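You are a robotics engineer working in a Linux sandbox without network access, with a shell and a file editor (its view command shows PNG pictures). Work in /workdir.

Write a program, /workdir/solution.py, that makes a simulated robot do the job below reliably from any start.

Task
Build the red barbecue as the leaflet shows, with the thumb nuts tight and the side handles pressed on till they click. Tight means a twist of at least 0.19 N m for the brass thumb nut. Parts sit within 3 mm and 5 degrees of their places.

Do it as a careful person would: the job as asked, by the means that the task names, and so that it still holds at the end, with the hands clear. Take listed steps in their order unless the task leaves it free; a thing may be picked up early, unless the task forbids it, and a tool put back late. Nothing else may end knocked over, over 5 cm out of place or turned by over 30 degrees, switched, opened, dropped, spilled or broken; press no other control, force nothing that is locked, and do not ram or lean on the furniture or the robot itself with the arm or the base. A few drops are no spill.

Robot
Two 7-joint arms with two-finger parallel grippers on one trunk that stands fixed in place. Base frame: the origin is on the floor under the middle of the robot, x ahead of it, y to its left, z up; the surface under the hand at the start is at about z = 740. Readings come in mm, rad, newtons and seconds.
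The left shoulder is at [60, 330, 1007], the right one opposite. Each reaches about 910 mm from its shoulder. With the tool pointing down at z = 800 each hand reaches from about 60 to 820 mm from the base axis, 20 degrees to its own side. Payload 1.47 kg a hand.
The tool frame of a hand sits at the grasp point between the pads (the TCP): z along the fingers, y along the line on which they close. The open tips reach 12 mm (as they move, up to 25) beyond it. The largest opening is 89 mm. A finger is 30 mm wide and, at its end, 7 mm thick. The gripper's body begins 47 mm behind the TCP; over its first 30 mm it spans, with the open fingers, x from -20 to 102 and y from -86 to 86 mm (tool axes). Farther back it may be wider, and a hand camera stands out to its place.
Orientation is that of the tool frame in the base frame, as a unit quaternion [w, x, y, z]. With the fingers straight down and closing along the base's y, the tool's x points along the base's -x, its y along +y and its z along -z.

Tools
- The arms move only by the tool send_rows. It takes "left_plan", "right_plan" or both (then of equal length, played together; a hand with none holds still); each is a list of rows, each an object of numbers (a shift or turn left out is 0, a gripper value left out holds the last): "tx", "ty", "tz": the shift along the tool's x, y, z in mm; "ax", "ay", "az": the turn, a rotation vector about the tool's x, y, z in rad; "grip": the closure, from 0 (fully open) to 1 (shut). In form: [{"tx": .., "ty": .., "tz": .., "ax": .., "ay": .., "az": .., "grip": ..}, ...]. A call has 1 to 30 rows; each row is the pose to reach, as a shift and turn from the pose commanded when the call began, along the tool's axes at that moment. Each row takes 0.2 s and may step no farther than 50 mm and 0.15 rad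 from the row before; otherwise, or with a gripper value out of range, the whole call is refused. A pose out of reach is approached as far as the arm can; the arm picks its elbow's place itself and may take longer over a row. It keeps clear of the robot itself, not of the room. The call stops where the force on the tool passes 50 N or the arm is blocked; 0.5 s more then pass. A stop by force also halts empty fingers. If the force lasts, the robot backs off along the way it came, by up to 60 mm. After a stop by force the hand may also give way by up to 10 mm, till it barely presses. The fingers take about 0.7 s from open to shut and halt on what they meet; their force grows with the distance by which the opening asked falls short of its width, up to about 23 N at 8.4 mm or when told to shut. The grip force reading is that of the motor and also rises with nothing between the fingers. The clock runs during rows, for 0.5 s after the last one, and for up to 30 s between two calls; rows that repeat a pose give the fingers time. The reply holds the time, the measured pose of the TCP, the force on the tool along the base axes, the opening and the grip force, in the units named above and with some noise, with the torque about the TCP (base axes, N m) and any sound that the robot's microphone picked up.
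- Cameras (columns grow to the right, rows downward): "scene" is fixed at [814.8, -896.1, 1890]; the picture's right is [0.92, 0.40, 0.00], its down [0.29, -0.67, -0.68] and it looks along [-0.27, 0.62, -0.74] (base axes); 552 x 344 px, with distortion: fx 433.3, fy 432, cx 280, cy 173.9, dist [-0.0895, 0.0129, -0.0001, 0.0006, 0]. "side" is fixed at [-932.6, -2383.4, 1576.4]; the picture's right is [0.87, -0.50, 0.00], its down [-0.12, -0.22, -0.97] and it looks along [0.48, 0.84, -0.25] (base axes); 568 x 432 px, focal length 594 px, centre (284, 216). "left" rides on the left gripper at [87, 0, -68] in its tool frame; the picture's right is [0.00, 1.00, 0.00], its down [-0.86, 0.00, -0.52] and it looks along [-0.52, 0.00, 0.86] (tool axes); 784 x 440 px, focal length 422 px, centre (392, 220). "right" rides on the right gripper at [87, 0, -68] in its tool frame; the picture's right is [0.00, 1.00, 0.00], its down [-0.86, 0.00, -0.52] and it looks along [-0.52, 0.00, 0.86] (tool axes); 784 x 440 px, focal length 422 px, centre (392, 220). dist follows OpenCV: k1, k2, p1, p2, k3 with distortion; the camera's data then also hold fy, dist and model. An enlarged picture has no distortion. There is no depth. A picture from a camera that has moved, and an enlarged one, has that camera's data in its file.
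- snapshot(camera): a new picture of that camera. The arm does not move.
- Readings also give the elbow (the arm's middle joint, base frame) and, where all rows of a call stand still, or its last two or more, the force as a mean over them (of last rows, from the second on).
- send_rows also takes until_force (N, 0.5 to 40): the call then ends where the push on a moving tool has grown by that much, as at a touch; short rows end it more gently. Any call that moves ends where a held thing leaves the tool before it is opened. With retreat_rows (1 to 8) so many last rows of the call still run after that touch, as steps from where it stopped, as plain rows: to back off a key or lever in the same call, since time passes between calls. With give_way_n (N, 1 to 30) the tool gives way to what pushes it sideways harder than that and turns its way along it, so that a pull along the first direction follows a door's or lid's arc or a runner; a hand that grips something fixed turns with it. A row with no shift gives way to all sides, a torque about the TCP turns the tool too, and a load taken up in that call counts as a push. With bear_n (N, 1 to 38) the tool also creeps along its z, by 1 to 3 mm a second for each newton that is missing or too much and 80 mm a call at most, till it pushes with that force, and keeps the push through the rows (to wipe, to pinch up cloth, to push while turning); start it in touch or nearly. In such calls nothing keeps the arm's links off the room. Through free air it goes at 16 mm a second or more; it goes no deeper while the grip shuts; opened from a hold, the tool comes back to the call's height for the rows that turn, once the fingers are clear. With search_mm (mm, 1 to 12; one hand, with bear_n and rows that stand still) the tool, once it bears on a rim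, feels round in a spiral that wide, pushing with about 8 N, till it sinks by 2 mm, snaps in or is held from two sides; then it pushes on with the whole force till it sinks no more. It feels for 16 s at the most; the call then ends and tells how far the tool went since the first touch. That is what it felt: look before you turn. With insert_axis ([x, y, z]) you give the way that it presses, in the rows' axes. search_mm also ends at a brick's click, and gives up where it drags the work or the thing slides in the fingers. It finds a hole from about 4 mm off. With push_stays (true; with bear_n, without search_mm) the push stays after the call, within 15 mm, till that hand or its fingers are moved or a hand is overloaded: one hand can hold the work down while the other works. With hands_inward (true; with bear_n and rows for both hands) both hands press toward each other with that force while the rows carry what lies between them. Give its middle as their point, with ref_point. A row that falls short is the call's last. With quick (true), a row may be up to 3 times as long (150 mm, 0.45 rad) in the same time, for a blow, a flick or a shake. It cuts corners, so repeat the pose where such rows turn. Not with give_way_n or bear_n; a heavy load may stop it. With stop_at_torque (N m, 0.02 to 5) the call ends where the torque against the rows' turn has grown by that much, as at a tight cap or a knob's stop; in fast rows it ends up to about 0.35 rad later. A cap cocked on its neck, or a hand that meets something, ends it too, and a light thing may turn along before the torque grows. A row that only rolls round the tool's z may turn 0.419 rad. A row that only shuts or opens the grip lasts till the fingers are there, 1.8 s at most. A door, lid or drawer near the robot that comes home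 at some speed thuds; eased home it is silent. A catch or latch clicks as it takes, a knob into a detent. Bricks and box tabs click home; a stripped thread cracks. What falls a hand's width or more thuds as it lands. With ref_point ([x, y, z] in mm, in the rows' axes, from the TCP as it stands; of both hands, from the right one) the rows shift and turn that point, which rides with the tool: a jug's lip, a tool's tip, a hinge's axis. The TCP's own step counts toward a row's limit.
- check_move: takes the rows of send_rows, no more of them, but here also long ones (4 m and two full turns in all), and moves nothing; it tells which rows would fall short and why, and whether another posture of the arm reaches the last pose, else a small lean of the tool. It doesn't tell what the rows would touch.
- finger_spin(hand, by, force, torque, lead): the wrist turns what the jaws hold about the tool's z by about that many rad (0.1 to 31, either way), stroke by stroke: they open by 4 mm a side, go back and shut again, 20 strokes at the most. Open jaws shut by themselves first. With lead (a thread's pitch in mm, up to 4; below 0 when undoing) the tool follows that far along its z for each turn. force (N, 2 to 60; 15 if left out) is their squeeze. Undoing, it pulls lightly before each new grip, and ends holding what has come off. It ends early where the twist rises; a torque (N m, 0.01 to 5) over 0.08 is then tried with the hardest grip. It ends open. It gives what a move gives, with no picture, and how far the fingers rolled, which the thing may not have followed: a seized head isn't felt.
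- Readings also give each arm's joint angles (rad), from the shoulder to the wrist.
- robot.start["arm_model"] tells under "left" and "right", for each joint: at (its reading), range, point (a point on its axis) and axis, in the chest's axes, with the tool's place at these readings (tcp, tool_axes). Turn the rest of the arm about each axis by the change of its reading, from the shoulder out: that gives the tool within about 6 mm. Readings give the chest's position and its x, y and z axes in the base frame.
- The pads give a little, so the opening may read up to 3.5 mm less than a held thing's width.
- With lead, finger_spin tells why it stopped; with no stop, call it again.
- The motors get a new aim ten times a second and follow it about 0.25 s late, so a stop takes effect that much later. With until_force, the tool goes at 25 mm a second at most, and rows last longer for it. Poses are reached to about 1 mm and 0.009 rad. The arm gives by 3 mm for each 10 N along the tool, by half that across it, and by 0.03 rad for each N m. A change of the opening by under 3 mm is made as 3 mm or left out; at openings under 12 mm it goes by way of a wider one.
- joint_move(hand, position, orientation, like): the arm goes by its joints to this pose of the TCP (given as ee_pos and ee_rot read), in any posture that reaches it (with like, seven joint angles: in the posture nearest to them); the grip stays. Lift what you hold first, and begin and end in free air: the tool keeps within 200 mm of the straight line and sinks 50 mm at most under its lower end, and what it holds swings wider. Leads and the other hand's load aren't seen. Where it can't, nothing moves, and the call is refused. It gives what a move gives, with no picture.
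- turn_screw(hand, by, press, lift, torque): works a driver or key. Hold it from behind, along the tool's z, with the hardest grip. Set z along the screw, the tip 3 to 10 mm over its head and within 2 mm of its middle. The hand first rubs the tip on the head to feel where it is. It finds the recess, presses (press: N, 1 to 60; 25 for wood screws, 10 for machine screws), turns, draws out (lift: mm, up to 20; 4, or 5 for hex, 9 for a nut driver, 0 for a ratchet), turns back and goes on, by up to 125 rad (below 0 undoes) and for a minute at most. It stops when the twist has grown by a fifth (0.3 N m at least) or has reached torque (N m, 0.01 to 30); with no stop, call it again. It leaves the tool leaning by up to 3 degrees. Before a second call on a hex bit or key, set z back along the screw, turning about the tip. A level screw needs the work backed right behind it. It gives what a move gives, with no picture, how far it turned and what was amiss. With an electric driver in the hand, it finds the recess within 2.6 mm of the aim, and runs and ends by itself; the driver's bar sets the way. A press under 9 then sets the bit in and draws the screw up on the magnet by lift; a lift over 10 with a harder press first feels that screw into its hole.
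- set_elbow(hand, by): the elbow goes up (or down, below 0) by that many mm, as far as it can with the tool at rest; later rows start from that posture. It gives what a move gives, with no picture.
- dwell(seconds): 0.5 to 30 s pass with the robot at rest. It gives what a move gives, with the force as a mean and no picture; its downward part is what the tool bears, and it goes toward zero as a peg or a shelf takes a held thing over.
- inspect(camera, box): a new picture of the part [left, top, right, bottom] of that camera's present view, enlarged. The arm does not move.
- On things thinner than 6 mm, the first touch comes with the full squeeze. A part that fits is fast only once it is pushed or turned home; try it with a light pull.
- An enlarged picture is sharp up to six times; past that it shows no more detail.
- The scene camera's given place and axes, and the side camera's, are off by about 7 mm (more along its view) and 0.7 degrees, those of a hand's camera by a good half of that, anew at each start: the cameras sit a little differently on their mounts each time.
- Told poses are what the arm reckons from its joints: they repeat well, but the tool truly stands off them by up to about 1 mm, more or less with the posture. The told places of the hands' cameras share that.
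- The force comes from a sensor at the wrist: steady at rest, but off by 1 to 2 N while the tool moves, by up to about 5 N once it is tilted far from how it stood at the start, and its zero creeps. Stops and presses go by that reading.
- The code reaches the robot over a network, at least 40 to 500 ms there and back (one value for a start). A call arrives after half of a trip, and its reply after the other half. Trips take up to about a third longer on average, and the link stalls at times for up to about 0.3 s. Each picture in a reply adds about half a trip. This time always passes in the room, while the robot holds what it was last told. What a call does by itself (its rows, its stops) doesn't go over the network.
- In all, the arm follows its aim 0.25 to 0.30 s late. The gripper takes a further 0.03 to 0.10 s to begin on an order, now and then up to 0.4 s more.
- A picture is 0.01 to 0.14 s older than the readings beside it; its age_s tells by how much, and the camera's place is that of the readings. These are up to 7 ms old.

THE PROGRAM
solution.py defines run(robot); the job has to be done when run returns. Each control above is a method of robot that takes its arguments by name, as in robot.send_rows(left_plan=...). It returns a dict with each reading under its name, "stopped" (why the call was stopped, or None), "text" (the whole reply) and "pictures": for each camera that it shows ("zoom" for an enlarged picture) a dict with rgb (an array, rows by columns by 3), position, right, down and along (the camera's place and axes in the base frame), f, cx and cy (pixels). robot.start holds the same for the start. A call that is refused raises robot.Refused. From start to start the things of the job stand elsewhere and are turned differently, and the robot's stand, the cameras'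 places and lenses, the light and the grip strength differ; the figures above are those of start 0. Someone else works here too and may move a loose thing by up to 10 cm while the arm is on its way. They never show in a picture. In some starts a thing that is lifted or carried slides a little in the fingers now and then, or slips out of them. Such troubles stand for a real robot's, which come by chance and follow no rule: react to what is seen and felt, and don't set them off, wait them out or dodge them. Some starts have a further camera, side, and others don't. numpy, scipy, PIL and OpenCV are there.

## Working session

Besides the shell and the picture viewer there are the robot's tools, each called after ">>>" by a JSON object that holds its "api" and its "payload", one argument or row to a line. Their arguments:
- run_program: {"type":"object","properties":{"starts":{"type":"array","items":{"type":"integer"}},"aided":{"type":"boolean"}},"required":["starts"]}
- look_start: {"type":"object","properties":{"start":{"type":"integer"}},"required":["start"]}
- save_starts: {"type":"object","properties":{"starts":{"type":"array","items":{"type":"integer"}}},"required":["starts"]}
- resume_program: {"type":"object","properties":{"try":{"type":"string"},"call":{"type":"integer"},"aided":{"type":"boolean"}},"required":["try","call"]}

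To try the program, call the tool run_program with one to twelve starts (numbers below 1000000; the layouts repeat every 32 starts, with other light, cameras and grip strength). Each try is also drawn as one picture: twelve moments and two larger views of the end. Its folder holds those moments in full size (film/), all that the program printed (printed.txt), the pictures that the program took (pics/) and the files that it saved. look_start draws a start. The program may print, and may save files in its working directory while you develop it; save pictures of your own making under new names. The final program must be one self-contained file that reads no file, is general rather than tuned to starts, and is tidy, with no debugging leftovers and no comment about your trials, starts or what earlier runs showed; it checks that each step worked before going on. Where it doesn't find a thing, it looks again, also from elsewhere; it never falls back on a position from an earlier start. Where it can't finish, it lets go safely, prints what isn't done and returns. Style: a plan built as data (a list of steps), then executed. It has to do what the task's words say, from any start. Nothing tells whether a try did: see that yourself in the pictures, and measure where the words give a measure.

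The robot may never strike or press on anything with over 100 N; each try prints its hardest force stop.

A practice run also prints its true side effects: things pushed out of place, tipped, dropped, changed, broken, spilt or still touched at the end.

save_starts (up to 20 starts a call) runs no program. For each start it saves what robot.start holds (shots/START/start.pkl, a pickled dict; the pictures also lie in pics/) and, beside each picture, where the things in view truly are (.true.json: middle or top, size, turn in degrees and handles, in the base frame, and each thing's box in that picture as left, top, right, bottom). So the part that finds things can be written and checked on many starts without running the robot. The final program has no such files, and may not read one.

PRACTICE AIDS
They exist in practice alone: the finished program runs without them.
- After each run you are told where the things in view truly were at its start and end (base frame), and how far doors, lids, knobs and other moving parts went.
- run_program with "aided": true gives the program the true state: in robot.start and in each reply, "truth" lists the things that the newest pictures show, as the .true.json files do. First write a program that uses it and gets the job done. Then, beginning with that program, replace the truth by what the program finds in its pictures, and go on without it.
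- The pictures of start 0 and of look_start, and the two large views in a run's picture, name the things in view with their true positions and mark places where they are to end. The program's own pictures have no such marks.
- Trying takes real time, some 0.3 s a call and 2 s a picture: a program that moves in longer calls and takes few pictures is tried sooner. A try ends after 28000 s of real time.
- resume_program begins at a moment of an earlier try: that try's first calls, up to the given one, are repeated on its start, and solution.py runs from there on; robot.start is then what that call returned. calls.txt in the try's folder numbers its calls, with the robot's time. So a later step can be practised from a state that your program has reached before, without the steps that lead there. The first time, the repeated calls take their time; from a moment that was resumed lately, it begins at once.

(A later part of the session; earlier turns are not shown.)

```bash
cd /workdir && cat src/30_kinematics.py src/40_arms.py src/50_bench.py
```

```text
# ---------------------------------------------------------------------------------------------
# Arm kinematics
# ---------------------------------------------------------------------------------------------

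SHOULDER = {hand: np.array([60.0, 330.0 * SIDE[hand], 1007.0]) for hand in HANDS}
UPPER_ARM = np.array([52.5, 0.0, 293.0])
FOREARM = np.array([-77.5, 0.0, 342.5])
WRIST_TO_TCP = np.array([-76.0, 0.0, 246.8])
JOINT_LOW = np.array([-3.054, -2.024, -3.054, -0.052, -3.054, -1.658, -3.054])
JOINT_HIGH = np.array([3.054, 2.059, 3.054, 3.159, 3.054, 3.106, 3.054])
HALF_TURN = pose(turn=(0, 0, np.pi))
CAMERA_TILT = 0.5441
CAMERA_IN_TOOL = pose((86.8, 0, -68.4), (0, -CAMERA_TILT, 0)) @ pose(turn=(0, 0, np.pi / 2))


def pointing_down(position, heading, lean=0.0, roll=0.0):
    """A tool pose with the camera towards the heading; leaning lifts the camera."""
    return flat(*position, heading) @ pose(turn=(np.pi + roll, 0, 0)) @ pose(turn=(0, lean, 0))


def looking_at(target, distance, heading, slant=0.0):
    """A tool pose whose camera sees the target clear of the fingers, from the side of the heading."""
    tool = pointing_down((0, 0, 0), heading, CAMERA_TILT - 0.16 - slant)
    eye = np.array([np.sin(slant) * np.cos(heading), np.sin(slant) * np.sin(heading), np.cos(slant)]) * distance
    return pose(target + eye - (tool @ CAMERA_IN_TOOL)[:3, 3]) @ tool


def joint_frames(hand, joints):
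    """The frames behind the seven joints; the last one is the tool's."""
    frames, frame = [], pose(SHOULDER[hand])
    links = ((0, 0, 0), (0, 0, 0), UPPER_ARM, FOREARM, (0, 0, 0), WRIST_TO_TCP * (1, 0, 0), WRIST_TO_TCP * (0, 0, 1))
    for index, (angle, link) in enumerate(zip(joints, links)):
        frame = frame @ pose(turn=(0, angle, 0) if index % 2 else (0, 0, -SIDE[hand] * angle)) @ pose(link)
        frames.append(frame)
    return frames[:-1] + [frame @ HALF_TURN]


def limb_points(hand, joints):
    """Points along the middle of the arm, from the elbow to the flange."""
    frames = joint_frames(hand, joints)
    return np.vstack([np.linspace(frames[2][:3, 3], frames[3][:3, 3], 7), frames[5][:3, 3],
                      carry(frames[6], (0, 0, -160))])


def best_posture(hand, tool, near=None, loyalty=0.01):
    """The most comfortable joint angles for a tool pose and their strain, or (None, inf).

    The wrist roll is swept over its range; the other joints follow from it in closed form.
    """
    roll = np.tile(np.linspace(-2.85, 2.85, 96), 2)
    branch = np.repeat([1.0, -1.0], 96)
    flange = (tool @ HALF_TURN)[:3, :3] @ Rotation.from_euler("z", -roll).as_matrix()
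    wrist = tool[:3, 3] - flange @ WRIST_TO_TCP - SHOULDER[hand]
    upper, fore, span = np.linalg.norm(UPPER_ARM), np.linalg.norm(FOREARM), np.linalg.norm(wrist, axis=1)
    bend = np.arccos(np.clip((span ** 2 - upper ** 2 - fore ** 2) / (2 * upper * fore), -1, 1))
    elbow = bend + np.arctan2(UPPER_ARM[0], UPPER_ARM[2]) - np.arctan2(FOREARM[0], FOREARM[2])
    unbend = Rotation.from_euler("y", -elbow).as_matrix()
    local = unbend @ UPPER_ARM + FOREARM
    hinge = flange[:, :, 1]
    towards = wrist - hinge * (wrist * hinge).sum(1, keepdims=True)
    share = local[:, 2] / np.maximum(np.linalg.norm(towards, axis=1), 1e-6)
    z = unit(towards) * share[:, None]
    z += np.cross(hinge, unit(towards)) * (branch * np.sqrt(np.clip(1 - share ** 2, 0, 1)))[:, None]
    x = unit((wrist - local[:, 2:] * z) / local[:, :1])
    forearm = np.stack([x, np.cross(z, x), z], axis=2)
    arm = forearm @ unbend
    hand_turn = forearm.transpose(0, 2, 1) @ flange
    first = np.arctan2(arm[:, 1, 2], arm[:, 0, 2])
    second = np.arccos(np.clip(arm[:, 2, 2], -1, 1))
    third = np.arctan2(arm[:, 2, 1], -arm[:, 2, 0])
    flip = np.abs(third) > np.pi / 2
    joints = np.c_[wrap(first + np.pi * flip), np.where(flip, -second, second), wrap(third + np.pi * flip), elbow,
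                   np.arctan2(-hand_turn[:, 0, 1], hand_turn[:, 1, 1]),
                   np.arctan2(-hand_turn[:, 2, 0], hand_turn[:, 2, 2]), roll]
    joints[:, ::2] *= -SIDE[hand]
    slack = np.minimum(joints - JOINT_LOW, JOINT_HIGH - joints).min(1)
    elbow_height = (arm @ UPPER_ARM)[:, 2]
    strain = (0.15 * joints[:, 4] ** 2 + 0.03 * joints[:, 2] ** 2 + 0.01 * roll ** 2
              + 2 * np.clip(0.6 - slack, 0, None) ** 2 + 3 * np.clip(0.6 - bend, 0, None) ** 2
              + np.clip(60 - elbow_height, 0, None) / 300 + np.clip(200 - span, 0, None) / 200)
    if near is not None:
        strain += loyalty * ((joints - near) ** 2).sum(1)
    strain[(np.abs(share) > 1) | (bend < 0.2) | (slack < 0.12) | (elbow_height < -90)
           | (np.abs(joints[:, 4]) > 2.0)] = np.inf
    best = np.argmin(strain)
    return (joints[best], strain[best]) if np.isfinite(strain[best]) else (None, np.inf)


# ---------------------------------------------------------------------------------------------
# Moving the arms
# ---------------------------------------------------------------------------------------------

ROW_KEYS = ("tx", "ty", "tz", "ax", "ay", "az")
MOST_ROWS = 30
GIVE = 0.35         # how far the arm gives for each newton along the tool


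class Trouble(Exception):
    """Something did not go as planned."""


def between(a, b, share):
    """The pose part of the way along the straight line and the shortest turn from a to b."""
    result = a @ pose(turn=turn_of(inverse(a) @ b) * share)
    result[:3, 3] = a[:3, 3] + (b[:3, 3] - a[:3, 3]) * share
    return result


def subdivided(start, waypoints, step, turn):
    poses = []
    for end in waypoints:
        distance, angle = apart(start, end)
        count = int(max(distance / step, angle / turn)) + 1
        poses += [between(start, end, (index + 1) / count) for index in range(count)]
        start = end
    return poses


def closure(opening):
    return float(np.clip(1 - opening / 88.7, 0, 1))


def rows_for(start, poses, openings=()):
    rows = [dict(zip(ROW_KEYS, map(float, twist_of(inverse(start) @ goal)))) for goal in poses]
    for row, opening in zip(rows, openings):
        row["grip"] = closure(opening)
    return rows


class Arms:
    """The robot's controls, in terms of poses in the base frame."""

    def __init__(self, robot):
        self.robot = robot
        self.state = dict(robot.start)
        self.aim = {hand: self.tool(hand) for hand in HANDS}
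        self.heard = ""

    def call(self, control, **arguments):
        try:
            reply = getattr(self.robot, control)(**arguments)
        except self.robot.Refused as refusal:
            raise Trouble(f"{control} was refused: {refusal}") from refusal
        self.state.update(reply)
        self.heard += f"{reply.get('heard', '')} "
        return reply

    def tool(self, hand):
        w, x, y, z = self.state[f"{hand}_ee_rot"]
        return pose(self.state[f"{hand}_ee_pos"], Rotation.from_quat([x, y, z, w]).as_rotvec())

    def joints(self, hand):
        return np.array(self.state[f"{hand}_joint angles"])

    def force(self, hand):
        return np.array(self.state[f"{hand}_contact_force"])

    def opening(self, hand):
        return self.state[f"{hand}_gripper_width"]

    def send(self, hand, poses, openings=(), **options):
        """Sends one call's rows; tells why the hand stopped short, if it did."""
        start = self.aim[hand]
        reply = self.call("send_rows", **{f"{hand}_plan": rows_for(start, poses, openings)}, **options)
        stop = reply["stopped"] or ("out of reach" if "out of reach" in reply["text"] else None)
        tool, self.aim[hand] = self.tool(hand), poses[-1]
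        if stop:
            self.aim[hand] = min(subdivided(start, poses, 0.3, 0.004), key=lambda passed: np.dot(apart(passed, tool), (1, 80)))
        elif "bear_n" in options:
            sunk = (inverse(poses[-1]) @ tool)[2, 3] + GIVE * options["bear_n"]
            self.aim[hand] = poses[-1] @ flat(0, 0, sunk)
        if "search_mm" in options or (stop and apart(self.aim[hand], tool)[0] > 3):
            self.aim[hand] = tool
        return stop

    def move(self, hand, *waypoints, step=35.0, turn=0.14, **options):
        """Goes through the waypoints on straight lines; tells why it stopped short, if it did."""
        poses = subdivided(self.aim[hand], waypoints, step, turn) + [waypoints[-1]]
        while poses:
            count = next((index for index, goal in enumerate(poses[:MOST_ROWS])
                          if apart(self.aim[hand], goal)[1] > 2.8), MOST_ROWS)
            stop = self.send(hand, poses[:count], **options)
            if stop:
                return stop
            poses = poses[count:]
        return None

    def swing(self, hand, tool, joints):
        """Goes by the joints to a pose in free air, in the posture nearest to these angles."""
        x, y, z, w = map(float, Rotation.from_matrix(tool[:3, :3]).as_quat())
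        stop = self.call("joint_move", hand=hand, position=tool[:3, 3].tolist(), orientation=[w, x, y, z],
                         like=joints.tolist())["stopped"]
        self.aim[hand] = self.tool(hand) if stop else tool
        return stop

    def grip(self, hand, opening):
        self.call("send_rows", **{f"{hand}_plan": [{"grip": closure(opening)}]})


# ---------------------------------------------------------------------------------------------
# Getting about and looking
# ---------------------------------------------------------------------------------------------

HOME = {hand: pointing_down((330, 380 * SIDE[hand], 1080), 0) for hand in HANDS}
ASIDE = {hand: pointing_down((200, 440 * SIDE[hand], 1260), 0) for hand in HANDS}
HEADINGS = np.arange(12) * np.pi / 6
LIMB_RADIUS = 62.0
ROOM, ELBOW_ROOM = 20.0, 45.0      # the gaps that a travelling arm keeps from things and from the other arm


@dataclass(eq=False)
class Part(Thing):
    kind: Kind = None
    step: object = None     # the step whose seat it is in
    fastened: bool = False


class Bench(Arms):
    """The arms, and what is known of the things around them."""

    def __init__(self, robot):
        super().__init__(robot)
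        self.mounts = {hand: np.eye(4) for hand in HANDS}
        self.held = {}
        self.firebox = self.table = self.leaflet = self.board = None
        self.parts = []
        self.pedestals = [Thing(PEDESTAL, flat(*SHOULDER[hand][:2], TABLE_Z)) for hand in HANDS]

    def things(self, *without):
        """All that stands on the table, as far as it is known."""
        known = [self.firebox, self.firebox and Thing(KNOBS, self.firebox.pose), self.leaflet, self.board, *self.parts]
        return [thing for thing in known if thing and thing not in without]

    def obstacles(self, *without):
        room = [Thing(WALL_AND_SHELF, self.table.pose)] if self.table else []
        return self.things(*without) + room + self.pedestals

    def gripper(self, hand, tool=None):
        return Thing(gripper_model(round(self.opening(hand)), True), self.tool(hand) if tool is None else tool)

    def grippers_in_sight(self, hand, tool):
        """What the hand's camera has before it of both grippers, with the hand at this pose."""
        return [Thing(gripper_model(round(self.opening(hand)), False), tool), self.gripper(OTHER[hand])]

    def sight(self, hand, tool):
        return Sight(tool @ CAMERA_IN_TOOL @ self.mounts[hand], self.grippers_in_sight(hand, tool))

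    def room(self, hand, tool, joints, enough):
        """The gap that the arm and its load would keep from the room, if smaller than enough."""
        load, obstacles = [self.gripper(hand, tool)], self.obstacles()
        if hand in self.held:
            part, in_hand = self.held[hand]
            load.append(part.at(tool @ in_hand))
            obstacles.remove(part)
        for thing in load:
            enough = min(clearance(thing, obstacles, enough), thing.probes()[:, 2].min() - TABLE_Z)
        return self.limb_room(hand, joints, enough)

    def limb_room(self, hand, joints, enough):
        limb, loads = limb_points(hand, joints), [part for part, _ in self.held.values()]
        return min(thing.distance(limb, enough + LIMB_RADIUS)
                   for thing in self.obstacles(*loads) if thing not in self.pedestals) - LIMB_RADIUS if self.table else enough

    def arm_points(self, hand, tool, joints):
        points = [limb_points(hand, joints), carry(tool, [(0, 0, -90), (70, 0, -80), (0, 0, -25)])]
        if hand in self.held:
            part, in_hand = self.held[hand]
            ends = np.linspace(part.model.low, part.model.high, 5) * (1, 0, 1)
            points.append(carry(tool @ in_hand, ends))
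        return np.vstack(points)

    def elbow_room(self, hand, tool, joints, other_poses=()):
        """The gap that the arm would keep from the other one, at these poses or else where that is."""
        other = OTHER[hand]
        stances = [(at, best_posture(other, at)[0]) for at in other_poses] or [(self.tool(other), self.joints(other))]
        theirs = np.vstack([self.arm_points(other, *stance) for stance in stances if stance[1] is not None])
        return cdist(self.arm_points(hand, tool, joints), theirs).min() - 2 * LIMB_RADIUS

    def way_out(self, hand, tool, level, loyalty):
        """The tool poses and postures from this pose into the open at the level: up, then towards the robot if need be."""
        def stance(at):
            return at, best_posture(hand, at, self.joints(hand), loyalty)[0]

        rise = max(level - tool[2, 3], 0)
        ups = (stance(raised(tool, min(rise, height))) for height in (rise, 90, 60, 30, 0))
        knee = next((up for up in ups if up[1] is not None), (tool, self.joints(hand)))
        inward = unit((SHOULDER[hand] * (5, 0.5, 0) - tool[:3, 3]) * (1, 1, 0))
        for back in (0, 30, 60, 120):
            end = stance(pose(back * inward + rise * UP) @ tool)
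            if end[1] is not None and self.room(hand, *end, ROOM) >= ROOM:
                least = self.room(hand, *knee, ROOM) - 1
                line = [stance(at) for at in subdivided(knee[0], [end[0]], 20, 1)[:-1]]
                if all(self.room(hand, at, knee[1] if joints is None else joints, ROOM) >= least for at, joints in line):
                    return [knee, end]
        return None

    def route(self, hand, goal):
        """The lowest clear way to the goal: its straight beginning, the swing of the joints, and its straight end."""
        start = self.aim[hand]
        least = min(ELBOW_ROOM, self.elbow_room(hand, start, self.joints(hand))) - 5
        joints = best_posture(hand, goal, self.joints(hand))[0]
        if joints is None or self.elbow_room(hand, goal, joints) < ELBOW_ROOM - 5:
            return None
        for level in sorted({start[2, 3], goal[2, 3], *np.arange(min(start[2, 3], goal[2, 3]) + 30, 1210, 30)}):
            out = self.way_out(hand, start, level, 1.0)
            into = out and self.way_out(hand, goal, level, 0.01)
            if into:
                (first, leaving), (last, arriving) = out[-1], into[-1]
                count = int(max(apart(first, last)[0] / 30, np.abs(arriving - leaving).max() / 0.12)) + 2
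                swing = [(joint_frames(hand, joints)[-1], joints) for joints in np.linspace(leaving, arriving, count)[1:-1]]
                if (all(self.elbow_room(hand, *stance) >= least for stance in out + swing + into)
                        and all(self.room(hand, *stance, ROOM) >= ROOM for stance in swing[::-1])):
                    return [out[0][0], first], swing + into[-1:], [into[0][0], goal]
        return None

    def follow(self, hand, goal):
        """Goes to the goal if there is a clear way; tells whether there was."""
        def straight(waypoints):
            waypoints = [end for start, end in zip([self.aim[hand]] + waypoints, waypoints) if apart(start, end)[0] > 0.01]
            return self.move(hand, *waypoints) if waypoints else None

        if np.allclose(self.aim[hand], goal):
            return True
        route = self.route(hand, goal)
        if route is None:
            return False
        beginning, stances, end = route
        stop = straight(beginning)
        try:
            stop = stop or self.swing(hand, *stances[-1])
        except Trouble:
            stop = self.move(hand, *(tool for tool, _ in stances))
        stop = stop or straight(end)
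        if stop and stop != "out of reach":
            raise Trouble(f"the {hand} arm was stopped on its way: {stop}")
        return not stop

    def travel(self, hand, goal):
        """Takes the hand through free air to the goal, with the other hand out of the way if need be."""
        if self.follow(hand, goal):
            return
        for mover, rest in ((OTHER[hand], HOME), (OTHER[hand], ASIDE), (hand, HOME), (OTHER[hand], ASIDE)):
            if self.follow(mover, rest[mover]) and self.follow(hand, goal):
                return
        raise Trouble(f"the {hand} arm has no clear way to {goal[:3, 3].round()}")

    def go_home(self):
        for hand in sorted(HANDS, key=lambda hand: -SIDE[hand] * self.aim[hand][1, 3]):
            self.travel(hand, HOME[hand])

    def viewpoint(self, hand, target, distances, fault, headings=HEADINGS, other_poses=()):
        """The tool pose for looking at the target whose strain and fault are least, or None."""
        options = []
        for distance, heading, slant in itertools.product(distances, headings, (-0.6, -0.3, 0.0, 0.3, 0.6, 0.9)):
            tool = looking_at(target, distance, heading, slant)
            joints, strain = best_posture(hand, tool, self.joints(hand))
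            if joints is not None:
                options.append((strain, tool, joints))
        best, least = None, np.inf
        for strain, tool, joints in sorted(options, key=lambda option: option[0]):
            if (strain < least and self.room(hand, tool, joints, 45) >= 45
                    and self.elbow_room(hand, tool, joints, other_poses or [HOME[OTHER[hand]]]) > ELBOW_ROOM):
                cost = strain + fault(self.sight(hand, tool))
                if cost < least:
                    best, least = tool, cost
        return best, least

    def snap(self, hand, zoom_on=None):
        """A picture of the hand's camera; enlarged, if points are given that it has to show."""
        if zoom_on is None:
            picture = self.call("snapshot", camera=hand)["pictures"][hand]
        else:
            sight = self.sight(hand, self.tool(hand))
            pixels = sight.pixels(zoom_on).clip(0, sight.size)
            half = sight.size / 2 * np.clip((np.ptp(pixels, axis=0) / sight.size).max(), 1 / 4, 1)
            middle = ((pixels.min(0) + pixels.max(0)) / 2).clip(half, sight.size - half)
            box = np.r_[middle - half, middle + half].round().astype(int).tolist()
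            picture = self.call("inspect", camera=hand, box=box)["pictures"]["zoom"]
        return View(picture, hand, self.mounts[hand], self.grippers_in_sight(hand, self.tool(hand)))
```

```bash
cd /workdir && cat src/60_survey.py src/70_planner.py
```

```text
# ---------------------------------------------------------------------------------------------
# Knowing where everything is
# ---------------------------------------------------------------------------------------------

def area(centre, half, z, step=30.0):
    """Points on a level rectangle."""
    xs, ys = (np.linspace(middle - size, middle + size, int(2 * size / step) + 2) for middle, size in zip(centre, half))
    return np.array([(x, y, z) for x in xs for y in ys])


class Surveyor(Bench):
    """Finds the things on the table, and finds them again when they have moved."""

    def look(self, target, distances, fault, hands=HANDS, headings=HEADINGS, zoom_on=None):
        """A picture of the target from where the fault is least."""
        choices = [(hand, *self.viewpoint(hand, target, distances, fault, headings))
                   for hand in hands if hand not in self.held]
        hand, tool, _ = min(choices, key=lambda choice: choice[2])
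        if tool is None:
            raise Trouble(f"no hand can look at {target.round()}")
        self.travel(hand, tool)
        return self.snap(hand, zoom_on)

    def look_round(self, part, count, earlier=()):
        """Enlarged pictures of a part from different sides."""
        target, blockers, views = part.middle(), self.things(part), list(earlier)
        points = part.probes()[::len(part.model.probes) // 60 + 1]
        size = np.linalg.norm(part.model.high - part.model.low)

        def fault(sight):
            ray = unit(sight.camera[:3, 3] - target)
            repeats = sum(max(0.0, 0.8 - np.linalg.norm(ray - unit(view.camera[:3, 3] - target))) for view in views)
            return 5 * (1 - sight.shows(points, blockers).mean()) + (1 - ray[2]) + 2.5 * repeats

        for _ in range(count):
            views.append(self.look(target, (270 + size / 3,), fault, zoom_on=surroundings(points, 35)))
        return views

    def cover(self, views, points, enough):
        """Adds pictures to the views until all these points have been seen well enough from above."""
        blockers = [thing for thing in self.things() if thing not in self.parts]

        def worth(sight):
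            return sight.shows(points, blockers) * unit(sight.camera[:3, 3] - points)[:, 2] ** 2

        hidden = np.any([thing.model.hides(carry(inverse(thing.pose), points), 1e5 * UP, 12) for thing in blockers], 0)
        lack = np.where(hidden, 0, enough - sum(map(worth, views))).clip(0)
        near = np.exp(-(cdist(points, points) / 120) ** 2)
        while (near @ lack ** 2).max() > 0.8:
            worst = np.argmax(near @ lack ** 2)
            target, total = points[worst], lack.sum()
            focus = lack * (0.3 + near[worst])
            hand = "left" if target[1] > 0 else "right"
            views.append(self.look(target, (400,), lambda sight: 6 * (1 - worth(sight) @ focus / focus.sum()), [hand]))
            lack = (lack - worth(views[-1])).clip(0)
            if lack.sum() > total - 3:
                lack[near[worst] > 0.4] = 0
        return views

    def find_firebox(self, spots):
        """Looks for the firebox from above these spots in turn; gives the picture that showed it."""
        for hand, spot in itertools.product(HANDS, spots):
            self.travel(hand, looking_at((*spot, TABLE_Z), 470, 0, -0.1))
            view, guess = self.snap(hand), Thing(FIREBOX, flat(*spot, TABLE_Z))
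            poses = scan(guess, [view], [], grid((150, 10), (200, 10), 0, 0, 0, (0.4, 0.05)), 10, count=4)
            found = best_fit(guess, poses, [view], [], (10, 10, 8, 0.01, 0.01, 0.05), (8, 4, 2, 1))
            if found.match > 0.45:
                self.firebox = Thing(FIREBOX, flat(*found.pose[:2, 3], TABLE_Z, yaw_of(found.pose)))
                return view
        raise Trouble("the firebox isn't to be seen")

    def look_into_firebox(self, hand, heading):
        points = carry(self.firebox.pose, area((0, 40 * SIDE[hand]), (120, 140), 90))
        target = points.mean(0)

        def fault(sight):
            return 4 * (1 - sight.shows(points, []).mean()) + 3 * (1 - unit(sight.camera[:3, 3] - target)[2])

        return self.look(target, (300, 380), fault, [hand], heading + np.array([-0.4, 0, 0.4]))

    def calibrate_cameras(self, views):
        """Calibrates the cameras on the firebox; tells whether several views of each agree."""
        calibrate(self.firebox, views, self.mounts, True)
        return min(calibrate(self.firebox, views, self.mounts, False).values()) >= 2

    def find_table_and_leaflet(self, views):
        covers = self.things(self.leaflet)
        poses = scan(self.table, views, covers, grid((120, 4), (120, 4), 0, 0, 0, (0.06, 0.01)), 4, count=4)
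        found = best_fit(self.table, poses, views, covers, (5, 5, 0, 0, 0, 0.01), (6, 3, 1.5))
        if not found.convinces():
            raise Trouble("the edges of the table aren't to be seen")
        self.table.pose, self.leaflet.pose = found.pose, found.pose @ flat(160, 0)
        poses = scan(self.leaflet, views, covers, grid((80, 4), (80, 4), 0, 0, 0, (0.12, 0.02)), 4)
        self.leaflet.pose = best_fit(self.leaflet, poses, views, covers, (10, 10, 0, 0, 0, 0.02), (6, 3, 1.5)).pose

    def over_table(self, points, margin):
        return (np.abs(carry(inverse(self.table.pose), points)[..., :2]) < TABLE.high[:2] - margin).all(-1)

    def missing(self, kind):
        return kind.count - sum(part.kind is kind for part in self.parts)

    def find_parts(self, views):
        """Adds the parts that are still missing and that the views show on the table."""
        centre, half = self.table.pose[:3, 3], TABLE.high[:2] + (15, 100)
        for kind in filter(self.missing, KINDS):
            if kind is not POST:
                beds = [part for part in self.parts if kind is NUT and part.kind is not NUT and not part.step]
                poses = find_lying(kind, self.missing(kind), views, self.table, self.things(self.board, *beds), centre, half)
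            else:
                found = find_board(views, self.things(self.board), centre, half)
                self.board = Thing(BOARD, settled(Thing(BOARD, found.pose))) if found.match > 0.42 else None
                poses = [self.board.pose @ hole for hole in BOARD_HOLES if self.board]
            self.parts += [Part(kind.model, place, kind) for place in poses]

    def parts_on_firebox(self):
        loads = [part for part, _ in self.held.values()]
        return [part for part in self.parts if part not in loads and part.middle()[2] > TABLE_Z + 40
                and (np.abs(carry(inverse(self.firebox.pose), part.middle())[:2]) < (160, 240)).all()]

    def shift_firebox(self, new_pose):
        for part in self.parts_on_firebox():
            part.pose = new_pose @ inverse(self.firebox.pose) @ part.pose
        self.firebox.pose = new_pose

    def inspect_nut(self, part):
        views = self.look_round(part, 2)
        centre = brass_spot(views, self.table, self.things(self.board, *self.parts), part.middle(), 16)
        seen = fit_nut(centre, views, self.things(part))
        if not seen.convinces():
            raise Trouble("the thumb nut isn't where it was")
        part.pose = seen.pose

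    def review(self, views):
        """Corrects the poses of the loose parts that the views show, and forgets those that have gone."""
        for part in [part for part in self.parts if not part.step]:
            blockers = self.things(part)
            showing = [view for view in views if view.shows(part.probes(), blockers).mean() > 0.6]
            if showing:
                seen = fit(part, showing, blockers, LYING[0], (3, 1.5, 1), pose(part.middle()))
                if seen.convinces():
                    part.pose = settled(part.at(seen.pose))
                else:
                    self.parts.remove(part)

    def look_again(self, spot):
        """Looks round this spot, and farther while a part is missing, for things that have moved."""
        self.call("send_rows", left_plan=[{"grip": 1.0}], right_plan=[{"grip": 1.0}])
        points, views = carry(self.table.pose, area((0, 0), TABLE.high[:2] - 10, 10, 40)), []
        for radius, enough in ((220, 1.4), (1500, 1.4), (1500, 2.8)):
            self.cover(views, points[np.linalg.norm((points - spot)[:, :2], axis=1) < radius], enough)
            self.review(views)
            self.find_parts(views)
            if not any(map(self.missing, KINDS)):
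                return

    def survey(self):
        """Finds the firebox, calibrates both cameras on it, and finds all the other things."""
        self.call("send_rows", left_plan=[{"grip": 1.0}], right_plan=[{"grip": 1.0}])
        self.go_home()
        views = [self.find_firebox(((560, 90), (520, 230), (560, -60)))]
        self.leaflet = Thing(LEAFLET, self.firebox.pose @ flat(150, 0))
        self.table = Thing(TABLE, flat(*self.firebox.pose[:2, 3], TABLE_Z))
        self.cover(views, carry(self.table.pose, area((20, 0), TABLE.high[:2] - 20, 10, 40)), 1.0)
        for headings in ((np.pi / 2, -np.pi / 2), (0.0, np.pi), (0.8, -0.8)):
            views += [self.look_into_firebox(hand, heading) for hand in HANDS for heading in headings]
            if self.calibrate_cameras(views):
                break
        else:
            raise Trouble("the cameras could not be calibrated on the firebox")
        self.find_table_and_leaflet(views)
        for enough in (1.4, 2.8, 4.2):
            self.cover(views, carry(self.table.pose, area((0, 0), TABLE.high[:2] - 10, 10, 40)), enough)
            self.find_parts(views)
            if not any(map(self.missing, KINDS)):
                break
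        return views


def surroundings(points, margin):
    """The corners of a box round the points."""
    return np.array(list(itertools.product(*zip(points.min(0) - margin, points.max(0) + margin))))


# ---------------------------------------------------------------------------------------------
# Choosing hands and holds
# ---------------------------------------------------------------------------------------------

PLAY = 6.0          # how much wider than a part the fingers open, at the least
MOST_COST = 7.0


@functools.cache
def holds_of(kind):
    """The costs and the tool poses, in the part's frame, of the ways to hold it; the cheapest first."""
    tip, holds = fingertip(kind.width), []
    pad = np.array([(x, 0, tip - z) for x in range(-15, 16) for z in range(43)])
    for heading, (rank, along) in itertools.product((0, np.pi)[:1 + (kind.turns == 1)], enumerate(kind.holds)):
        cost = 0.15 * rank + 0.05 * heading
        for lean in np.arange(-15, 16) * 0.1:
            tool = pointing_down((0, 0, 0), heading, lean)
            points = carry(tool, pad)
            lift = kind.sides[0] - points[:, 2].min()
            touch = points[points[:, 2] + lift <= kind.sides[1]].mean(0)
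            holds.append((cost + 1.2 * abs(lean), flat(along - touch[0], 0, lift) @ tool))
        for lean, share, side in itertools.product(np.arange(-31, 32) * 0.1, (0.25, 0.75), (0, -11, 11)):
            if not kind.turns or (abs(lean) < 1.2 and not rank):
                spot = (along, 0, np.interp(share, (0, 1), kind.sides))
                holds.append((cost + 1.5 + 0.4 * abs(lean) + 0.03 * abs(side),
                              pointing_down(spot, heading, lean) @ flat(side, 0, 4 - tip)))
    return sorted(holds, key=lambda hold: hold[0])


@functools.cache
def presses_of(kind):
    """The costs and the tool poses, in the part's frame, that have the shut fingertips on the middle of its top."""
    top, presses = np.r_[(kind.model.low + kind.model.high)[:2] / 2, kind.model.high[2]], []
    for lean, heading in itertools.product((0, 0.25, -0.25, 0.5, -0.5, 0.75, 1.0), HEADINGS):
        tool = pointing_down((0, 0, 0), heading, lean)
        corners = carry(tool, gripper_model(0, False).corners)
        presses.append((0.6 * abs(lean), pose(top - corners[corners[:, 2] < corners[:, 2].min() + 0.5].mean(0)) @ tool))
    return presses


@functools.cache
def spins(count):
    return np.array([flat(0, 0, 0, 2 * np.pi * index / count) for index in range(count)])


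def alike(kind, place):
    """The poses in which a part looks the same as at this one."""
    return place @ spins(kind.turns or 24)


def nearest_alike(part, place):
    """The pose nearest to the part's own in which it looks the same as at this one."""
    turn = yaw_of(inverse(place) @ part.pose)
    return place @ flat(0, 0, 0, turn - wrap(turn, 2 * np.pi / part.kind.turns) if part.kind.turns else turn)


@dataclass
class Way:
    """How a hand moves a part from one pose to another."""
    cost: float
    part: Part = None
    hand: str = None
    hold: np.ndarray = None
    start: np.ndarray = None
    end: np.ndarray = None
    dragged: bool = False


class Planner(Surveyor):
    """Works out which hand takes which part, and how."""

    def __init__(self, robot):
        super().__init__(robot)
        self.misses = []        # tool poses at which the fingers failed to take a part

    def gap(self, part, tool, opening):
        """The room round the gripper on its way to this pose, up to 8 mm; open, it comes from above, shut from behind."""
        gripper, obstacles = Thing(gripper_model(round(opening), True), tool), self.obstacles(part)
        gap = 8.0
        for height in (0, 14, 40):
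            before = raised(tool, height) if opening else tool @ flat(0, 0, -height)
            gap = clearance(gripper.at(before), obstacles, gap) if gap > 0 else gap
        return gap

    def effort(self, hand, part, tool, opening, limit):
        """The cost of working on the part with the tool at this pose; inf if that can't be done within the limit."""
        joints, strain = best_posture(hand, tool)
        extra = max(-SIDE[hand] * tool[1, 3], 0) / 500 + 1.5 * sum(
            np.dot(apart(tool, miss), (1, 50)) < 12 for miss in self.misses)
        if strain + extra >= limit:
            return np.inf
        above, strain_above = best_posture(hand, raised(tool, 90), joints, 0.1)
        if (above is None or self.limb_room(hand, joints, 15) < 15
                or self.elbow_room(hand, raised(tool, 90), above, [ASIDE[OTHER[hand]]]) < ELBOW_ROOM):
            return np.inf
        gap = self.gap(part, tool, opening)
        return max(strain, strain_above) + 0.02 * (8 - gap) ** 2 + extra if gap > 0.5 else np.inf

    def stance(self, hand, part, place, hold):
        """The least cost of holding the part at this place, and its pose for that."""
        kind = part.kind
        on_stud = kind is NUT and place[2, 3] > TABLE_Z + BURNER_SEAT and tilt_of(place) < 0.01
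        places = alike(kind, place)[::12 if on_stud else 1]
        tools = places @ hold
        lowest = (tools[:, 2, :3] @ gripper_model(round(kind.width), True).corners.T).min(1) + tools[:, 2, 3]
        handy = ((tools[:, 2, 2] < 0.1) & (np.abs(tools[:, 2, 1]) < 0.6) & (lowest > TABLE_Z + 0.8)
                 & (np.linalg.norm(tools[:, :3, 3] - WRIST_TO_TCP[2] * tools[:, :3, 2] - SHOULDER[hand], axis=1) < 730))
        best = (np.inf, None)
        for turned in sorted(places[handy], key=lambda turned: best_posture(hand, turned @ hold)[1]):
            cost = self.effort(hand, part, turned @ hold, kind.width + PLAY, best[0])
            best = (cost, turned) if cost < best[0] else best
        return best

    def best_way(self, parts, goal, memo, turners=(), limit=MOST_COST):
        """The cheapest way to move one of the parts, rather an early one, to the goal.

        If hands are named that are to turn it there, one of these takes it, with little lean.
        """
        def stance(part, place):
            key = (hand, id(part), id(hold), place.tobytes())
            if key not in memo:
                memo[key] = self.stance(hand, part, place, hold)
            return memo[key]

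        best = Way(limit)
        for (cost, hold), hand in itertools.product(holds_of(parts[0].kind)[:7 if turners else None], turners or HANDS):
            for rank, part in enumerate(parts):
                spent = cost + 0.4 * rank
                if spent < best.cost:
                    taking, start = stance(part, part.pose)
                    if spent + taking < best.cost:
                        setting, end = stance(part, goal)
                        if spent + taking + setting < best.cost:
                            best = Way(spent + taking + setting, part, hand, hold, start, end)
        return best

    def free_spots(self, part, tilt=0.0):
        """Poses on the table with room round them, those handy for both hands first."""
        middle = (part.model.low + part.model.high) / 2
        spots = carry(self.table.pose, area((0, 0), TABLE.high[:2] - 60, 0, 25))
        far = np.max([np.linalg.norm(spots - SHOULDER[hand], axis=1) for hand in HANDS], axis=0)
        yaws = np.arange(4 if tilt else 1 + (part.kind.turns > 0)) * np.pi / 2
        taken, obstacles, room = [], self.obstacles(part), 45 if tilt else 22
        for spot in spots[np.argsort(far)]:
            if all(np.linalg.norm(spot - other) > 60 for other in taken):
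                places = [on_table(part, flat(*spot, yaw) @ pose(turn=(0, tilt, 0)) @ pose(-middle)) for yaw in yaws]
                places = [place for place in places if all(
                    clearance(part.at(raised(place, height)), obstacles, room) >= room for height in (0, 40, 80))]
                taken += [spot] * bool(places)
                yield from places

    def halting_way(self, parts, goal, turners, halts, memo, limit):
        """The way to a halt from which the part can be taken on to the goal."""
        best = Way(limit)
        for part in parts:
            for halt in itertools.chain(halts, itertools.islice(self.free_spots(part), 8)):
                first = self.best_way([part], halt, memo, limit=best.cost - 1.2)
                if first.part:
                    start, part.pose = part.pose, halt
                    first.cost += 1.2 + self.best_way([part], goal, memo, turners, best.cost - 1.2 - first.cost).cost
                    part.pose = start
                    best = first if first.cost < best.cost - 0.01 else best
        return best

    def slides_of(self, part):
        """The lengths and the ends of the straight ways over the table that are free for a part, the shortest first."""
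        obstacles, slides = self.obstacles(part), []
        for heading in np.arange(24) * np.pi / 12 + yaw_of(self.table.pose):
            for length in np.arange(15, 260, 15):
                moved = part.at(pose((length * np.cos(heading), length * np.sin(heading), 0)) @ part.pose)
                if not self.over_table(moved.middle(), 35) or clearance(moved, obstacles, 4) < 4:
                    break
                slides.append((length, moved.pose))
        return sorted(slides, key=lambda slide: slide[0])

    def dragging_way(self, part):
        """The way to drag a part, with the fingertips on its top, to where it is easy to take."""
        def ease(place, limit):
            return min([limit] + [cost + self.stance(hand, part, place, hold)[0] for cost, hold in plain for hand in HANDS])

        plain = [(cost, hold) for cost, hold in holds_of(part.kind) if cost < 1][::9]
        best = Way(ease(part.pose, MOST_COST) - 1.0)
        for length, end in self.slides_of(part):
            spent = length / 120 + (ease(end, best.cost) if length / 120 < best.cost else 0)
            for (cost, press), hand in itertools.product(presses_of(part.kind), HANDS):
                worst, limit = 0, (best.cost - spent) * 3 - cost
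                for share in np.linspace(0, 1, length // 40 + 2):
                    if worst < limit:
                        worst = max(worst, self.effort(hand, part, between(part.pose, end, share) @ press, 0, limit))
                if worst < limit:
                    best = Way(spent + (cost + worst) / 3, part, hand, press, part.pose, end, True)
        return best

    def righting_way(self, part, memo):
        """The way to turn a round part so far that it falls from its head on its side, or from its side on its foot."""
        best = Way(2 * MOST_COST)
        for halt in itertools.islice(self.free_spots(part, 1.83 if tilt_of(part.pose) > 2.2 else 0.26), 16):
            way = self.best_way([part], halt, memo, limit=best.cost)
            best = way if way.part else best
        return best

    def next_way(self, parts, goal, turners, halts):
        """The way to the goal or else one that makes that easier, and whether it leads to the goal."""
        memo = {}
        best = direct = self.best_way(parts, goal, memo, turners)
        if best.cost > 2.0:
            way = self.halting_way(parts, goal, turners, halts, memo, best.cost)
            best = way if way.part else best
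        for part in parts:
            lying = part.pose[2, 3] < TABLE_Z + 3 and tilt_of(part.pose) < 0.1
            if lying and best.cost > 3.5 and not best.dragged:
                way = self.dragging_way(part)
                best = way if way.part else best
            if not best.part and not part.kind.turns and tilt_of(part.pose) > 1.0:
                best = self.righting_way(part, memo)
        if not best.part:
            raise Trouble(f"no hand can take a {parts[0].kind.name} to its place")
        return best, best is direct
```

```bash
cd /workdir && cat src/80_fitter.py
```

```text
# ---------------------------------------------------------------------------------------------
# Taking and setting parts
# ---------------------------------------------------------------------------------------------

# How far a thing is likely to be off along and about the axes of a frame, and how far at the most.
LYING = (3, 3, 0.7, 0.003, 0.003, 0.03), (10, 10, 0, 0, 0, 0.08)
IN_HAND = (2, 1, 2, 0.006, 0.05, 0.01), (20, 0, 12, 0, 0.25, 0)
SETTLED = (0.5, 0.5, 0.7, 0.003, 0.03, 0.003), (4, 0, 8, 0, 0.15, 0)
SEATED = (0.4, 0.4, 0.3, 0.002, 0.002, 0.003), (2, 2, 8, 0.1, 0.1, 0)
STANDING = (1.5, 1.5, 0, 0, 0, 0.005), (10, 10, 0, 0, 0, 0.03)
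TOLERANCE = 2.8


def misfit(part, seat, standoff=0.0):
    """How far the part is from its seat, or from the stretch of this length above it; a turn counts too."""
    seat = nearest_alike(part, seat)
    ends = np.array([part.model.low, part.model.high]) * (part.kind.turns > 0, 0, 0)
    shifts = carry(part.pose, ends) - carry(seat, ends)
    shifts[:, 2] = (shifts[:, 2] - shifts[:, 2].clip(0, standoff)) * min(1, 12 / part.kind.lead)
    return max(np.linalg.norm(shifts, axis=1).max(), 35 * apart(part.pose, seat)[1])


def hover_height(part, place):
    """How high over its seat a part is clear of the firebox."""
    return max(TABLE_Z + FIREBOX.high[2] + 20 - place[2, 3], part.kind.lead + 20)


class Handler(Planner):
    """Moves parts."""

    def __init__(self, robot):
        super().__init__(robot)
        self.way = None         # the latest way that was begun
        self.lookout = None     # the watching hand's pose, what it has to see, and its view before the part came

    def load(self, hand):
        """The part in the hand, with its pose brought up to date."""
        part, in_hand = self.held[hand]
        part.pose = self.tool(hand) @ in_hand
        return part

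    def tool_for(self, hand, place, height=0.0):
        """The tool pose that has the part in the hand so high over this place."""
        return raised(place, height) @ inverse(self.held[hand][1])

    def go(self, hand, *waypoints, **options):
        stop = self.move(hand, *waypoints, **options)
        if stop:
            raise Trouble(f"the {hand} hand was stopped: {stop}")

    def over(self, part, tool, height):
        """The tool pose, raised until the fingertips are so high over the part."""
        tips = carry(tool, gripper_model(round(part.kind.width), False).corners)
        return raised(tool, part.probes()[:, 2].max() - tips[:, 2].min() + height)

    def hover(self, hand, part, hold, opening):
        """Goes to above a hold on a resting part, and looks where exactly the part is."""
        self.grip(hand, opening)
        self.travel(hand, self.over(part, part.pose @ hold, 30 + 0.5 * max(part.radius() - 60, 0)))
        seen = locate(part, [self.snap(hand)], self.things(part), *LYING, pose(part.middle()))
        if not seen.convinces():
            raise Trouble(f"the {part.kind.name} isn't where it was")
        part.pose = seen.pose

    def take(self, way):
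        hand, part, kind = way.hand, way.part, way.part.kind
        part.pose = way.start
        self.hover(hand, part, way.hold, kind.width + PLAY + 4)
        tool = part.pose @ way.hold
        self.misses.append(tool)
        if self.gap(part, tool, kind.width + PLAY + 4) < 1:
            self.grip(hand, kind.width + PLAY)
        self.go(hand, self.over(part, tool, 10))
        if self.move(hand, tool, step=4.0, until_force=6):
            if apart(self.tool(hand), tool)[0] > 3:
                raise Trouble(f"the fingers met something on their way round the {kind.name}")
            self.go(hand, raised(self.aim[hand], 1.5))
        self.grip(hand, 0)
        if not self.grips(hand, kind):
            raise Trouble(f"the fingers didn't close on the {kind.name}")
        self.held[hand] = (part, inverse(self.aim[hand]) @ part.pose)
        self.go(hand, raised(self.aim[hand], max(20, kind.lead + 5)), step=5.0, until_force=18)
        self.misses.pop()

    def grips(self, hand, kind):
        return -4.5 < self.opening(hand) - kind.width < 2

    def let_go(self, hand):
        part = self.load(hand)
        self.grip(hand, part.kind.width + PLAY)
        del self.held[hand]

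    def rise_from(self, hand, part):
        self.go(hand, self.over(part, self.aim[hand], 30), step=10.0)

    def touch_top(self, hand, part, press):
        """Sets the shut fingertips on a part's top."""
        self.hover(hand, part, press @ flat(0, 0, -40), 0)
        tool = part.pose @ press
        self.misses.append(tool)
        self.go(hand, tool @ flat(0, 0, -40), tool @ flat(0, 0, -8), step=5.0, until_force=8)
        if not self.move(hand, tool @ flat(0, 0, 12), step=1.2, until_force=4):
            raise Trouble(f"the fingertips didn't meet the {part.kind.name}")

    def leave_top(self, hand):
        clear = raised(self.aim[hand], 14)
        self.go(hand, clear, clear @ flat(0, 0, -30), step=10.0)

    def drag(self, way):
        """Slides a part over the table."""
        self.touch_top(way.hand, way.part, way.hold)
        pressing, slide = raised(self.aim[way.hand], -3.5), way.end @ inverse(way.start)
        self.go(way.hand, pressing, slide @ pressing, step=6.0)
        self.leave_top(way.hand)
        way.part.pose = slide @ way.part.pose

    def put_down(self, hand, place):
        """Sets the part in the hand on the table."""
        part = self.held[hand][0]
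        self.travel(hand, self.tool_for(hand, place, 30))
        if not self.move(hand, self.tool_for(hand, place, -40), step=2.5, until_force=4):
            raise Trouble(f"the {part.kind.name} didn't come to rest on the table")
        self.let_go(hand)
        self.rise_from(hand, part)
        part.pose = on_table(part, part.pose)

    def post_lookout(self, way):
        """Takes the other hand to where its camera will tell most about the part at the end of the way."""
        hand, other, tool = way.hand, OTHER[way.hand], way.end @ way.hold
        part, blockers = way.part.at(way.end), self.things(way.part)
        gripper = Thing(gripper_model(round(way.part.kind.width), True), tool)
        frame, hover = pose(part.middle()), hover_height(way.part, way.end)
        lever = np.array([1, 1, 1, part.radius(), part.radius(), part.radius() * (way.part.kind.turns > 0) + 1e-3])

        def knowledge(sight):
            points, tangents = visible_edges(part, sight, blockers, 60)
            motion = sight.motion(points, tangents, frame)[2] / sight.scale(points) / lever if len(points) else np.zeros((1, 6))
            return motion.T @ motion

        fingers = Thing(gripper_model(round(way.part.kind.width), False), tool)
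        known = knowledge(Sight(tool @ CAMERA_IN_TOOL, [fingers])) + 0.1 * np.eye(6)

        def fault(sight):
            seen = knowledge(Sight(sight.camera, [sight.grippers[0], gripper]))
            doubt = np.sqrt(np.diag(np.linalg.inv(known + seen))[:6 if way.part.kind.turns else 5].sum())
            return 3 * doubt + np.linalg.norm(sight.camera[:3, 3] - frame[:3, 3]) / 500

        stance, _ = self.viewpoint(other, part.middle() + UP * hover / 3, (300 + part.radius() / 2, 480), fault,
                                   other_poses=[tool, raised(tool, hover), raised(tool, hover + 50)])
        self.lookout = None
        if stance is not None:
            self.travel(other, stance)
            zone = surroundings(np.vstack([part.probes(), part.probes() + UP * hover]), 40)
            self.lookout = (stance, zone, self.snap(other, zone))

    def measure(self, hand, part, doubt, frame):
        """Finds a part at the firebox, near this hand, in the pictures of both hands."""
        views = [self.snap(hand)]
        if self.lookout and self.follow(OTHER[hand], self.lookout[0]):
            views.append(self.snap(OTHER[hand], self.lookout[1]))
        blockers = self.things(self.firebox)
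        firebox = locate(self.firebox, views, blockers, *STANDING, self.firebox.pose)
        if firebox.match < 0.25:
            raise Trouble("the firebox isn't where it was")
        self.shift_firebox(firebox.pose)
        for view in views:
            seen = fit(self.firebox, [view], blockers, (1, 1, 1, 0.003, 0.003, 0.003), (1.5, 0.8, 0.4), view.camera)
            if seen.match > 0.3:
                view.camera = self.firebox.pose @ inverse(seen.pose) @ view.camera
        for view in views[1:]:
            view.before = self.lookout[2]
        seen = locate(part, views, self.things(part), *doubt, frame)
        if not seen.convinces():
            raise Trouble(f"the {part.kind.name} isn't where it should be")
        part.pose = seen.pose

    def measure_load(self, hand, doubt):
        part = self.load(hand)
        if not self.grips(hand, part.kind):
            raise Trouble(f"the {part.kind.name} isn't in the fingers any more")
        self.measure(hand, part, doubt, self.tool(hand) @ flat(0, 0, 15))
        self.held[hand] = (part, inverse(self.tool(hand)) @ part.pose)

    def height_over(self, hand, place):
        return (self.load(hand).middle() - self.load(hand).at(place).middle())[2]

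    def push(self, hand, force, rows, **options):
        """Bears straight down with this force."""
        self.send(hand, [self.aim[hand]] * rows, bear_n=force, insert_axis=(-self.aim[hand][2, :3]).tolist(), **options)

    def seat(self, hand, seat, standoff):
        """Lines the part in the hand up by sight, and lowers it to no more than the standoff over a seat in the firebox."""
        part, place = self.load(hand), self.firebox.pose @ seat
        self.travel(hand, self.tool_for(hand, place, hover_height(part, place)))
        self.measure_load(hand, IN_HAND)
        self.misses.append(self.tool_for(hand, place))
        for attempt in range(4):
            place = nearest_alike(part, self.firebox.pose @ seat)
            if self.gap(part, self.tool_for(hand, place), part.kind.width) < -1.5:
                break
            entry = part.kind.lead + 4
            self.go(hand, self.tool_for(hand, place, max(self.height_over(hand, place), entry)), step=10.0)
            if not self.move(hand, self.tool_for(hand, place, entry), step=5.0, until_force=8):
                self.move(hand, self.tool_for(hand, place, -8), step=1.2, until_force=7)
            if attempt and standoff + 1.5 < self.height_over(hand, place) < entry:
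                self.push(hand, 9.0, 2, search_mm=3)
            self.measure_load(hand, SETTLED)
            if misfit(part, self.firebox.pose @ seat, standoff) < TOLERANCE:
                self.misses.pop()
                return
            self.go(hand, raised(self.aim[hand], max(entry - self.height_over(hand, place), 5)), step=4.0, until_force=18)
        raise Trouble(f"the {part.kind.name} doesn't go into its seat")


# ---------------------------------------------------------------------------------------------
# Fastening parts
# ---------------------------------------------------------------------------------------------

NUT_TORQUE = 0.2
NUT_OPENING = 29.0


@dataclass
class Stroke:
    """A turn of the nut that keeps the fingers clear of the tent brackets and the burner."""
    angle: float        # to either side
    rows: int
    offset: float       # of the fingers' middle from the stud, towards the knobs
    height: float       # of the fingertips over the table

    def poses(self, axis, heading, lean):
        """The tool poses of the stroke about this axis on the table."""
        tips = (-self.offset, 0, self.height + 15 * np.sin(lean))
        tool = pointing_down(tips, heading, lean * np.cos(heading)) @ flat(0, 0, -fingertip(NUT.width))
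        return [axis @ flat(0, 0, 0, angle) @ tool for angle in np.linspace(self.angle, -self.angle, self.rows + 1)]


RUNNING, TESTING, TIGHTENING = Stroke(0.42, 6, 8.5, 69.5), Stroke(0.3, 12, 6.0, 67.0), Stroke(0.3, 5, 6.0, 67.0)


def least_lean(hand, axis):
    """How far the hand has to lean to reach a nut on this axis."""
    for lean in np.arange(7) * 0.05:
        if all(best_posture(hand, tool)[1] < 0.8 for tool in RUNNING.poses(axis, 0.0, lean)[::3]):
            return lean
    return np.inf


class Fastener(Handler):
    """Turns the nuts and presses the handles."""

    def stud_under(self, place):
        return flat(*place[:2, 3], TABLE_Z, yaw_of(self.firebox.pose))

    def turners(self, place):
        """The hands that can best turn a nut at this place."""
        leans = {hand: least_lean(hand, self.stud_under(place)) for hand in HANDS}
        return tuple(hand for hand in HANDS if leans[hand] <= min(leans.values()))

    def start_thread(self, hand):
        """Turns the nut in the hand into its thread, until it holds against a light pull."""
        axis = self.stud_under(self.load(hand).pose)
        pressing = raised(self.aim[hand], -1.2)

        def turned(angle):
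            return axis @ flat(0, 0, 0, angle) @ inverse(axis) @ pressing

        for angle in (0.2, 0.3, 0.3):
            self.go(hand, turned(angle), turned(-angle), step=2.0, turn=0.1)
            if self.move(hand, raised(turned(-angle), 6), step=0.6, until_force=3):
                return
            self.go(hand, raised(turned(angle), 6))
        raise Trouble("the thumb nut doesn't take the thread")

    def stroke_poses(self, hand, axis, stroke):
        return stroke.poses(axis, 0.0 if self.aim[hand][:3, 0] @ axis[:3, 0] > 0 else np.pi, least_lean(hand, axis))

    def strokes(self, hand, axis, stroke, count, **options):
        """Turns the nut on this axis with so many strokes; tells whether its twist stopped them."""
        forth = self.stroke_poses(hand, axis, stroke)
        if not np.allclose(self.aim[hand], forth[0]):
            self.go(hand, forth[0], step=4.0)
        stop = self.send(hand, (forth + forth[::-1]) * count, np.repeat([0, NUT_OPENING] * count, len(forth)), **options)
        if stop:
            self.grip(hand, NUT_OPENING)
        if stop and "torque" not in stop:
            raise Trouble(f"turning the nut was stopped: {stop}")
        return bool(stop)

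    def screw(self, hand, part):
        """Runs the nut between the open fingers down its stud and tightens it."""
        axis = self.stud_under(part.pose)
        running = TIGHTENING if least_lean(hand, axis) else RUNNING
        for _ in range(int(13 / running.angle)):
            if (self.strokes(hand, axis, running, 2, stop_at_torque=NUT_TORQUE)
                    and self.strokes(hand, axis, TESTING, 1, stop_at_torque=NUT_TORQUE)):
                self.strokes(hand, axis, TIGHTENING, 2)
                self.go(hand, self.stroke_poses(hand, axis, TESTING)[TESTING.rows // 2])
                part.fastened = True
                return
        raise Trouble("the nut doesn't come tight")

    def reach_round(self, part):
        """Puts the open fingers of a hand round a nut on its stud; tells which hand."""
        axis, hand = self.stud_under(part.pose), self.turners(part.pose)[0]
        tool = TESTING.poses(axis, 0.0, least_lean(hand, axis))[TESTING.rows // 2]
        self.travel(hand, self.over(part, tool, 30))
        self.grip(hand, NUT_OPENING)
        self.go(hand, tool, step=4.0, until_force=6)
        return hand

    def click(self, hand, part, forces):
        """Pushes the part down with these forces in turn until it clicks."""
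        for force in forces:
            if not part.fastened:
                self.push(hand, force, 6)
                part.fastened = "snap" in self.heard or "click" in self.heard

    def press(self, part):
        """Presses a part home that rests on its pegs."""
        _, hand, press = min(((cost + self.effort(hand, part, part.pose @ press, 0, MOST_COST), hand, press)
                              for cost, press in presses_of(part.kind) for hand in HANDS), key=lambda choice: choice[0])
        self.touch_top(hand, part, press)
        self.click(hand, part, (20.0, 34.0))
        self.leave_top(hand)
        return hand
```

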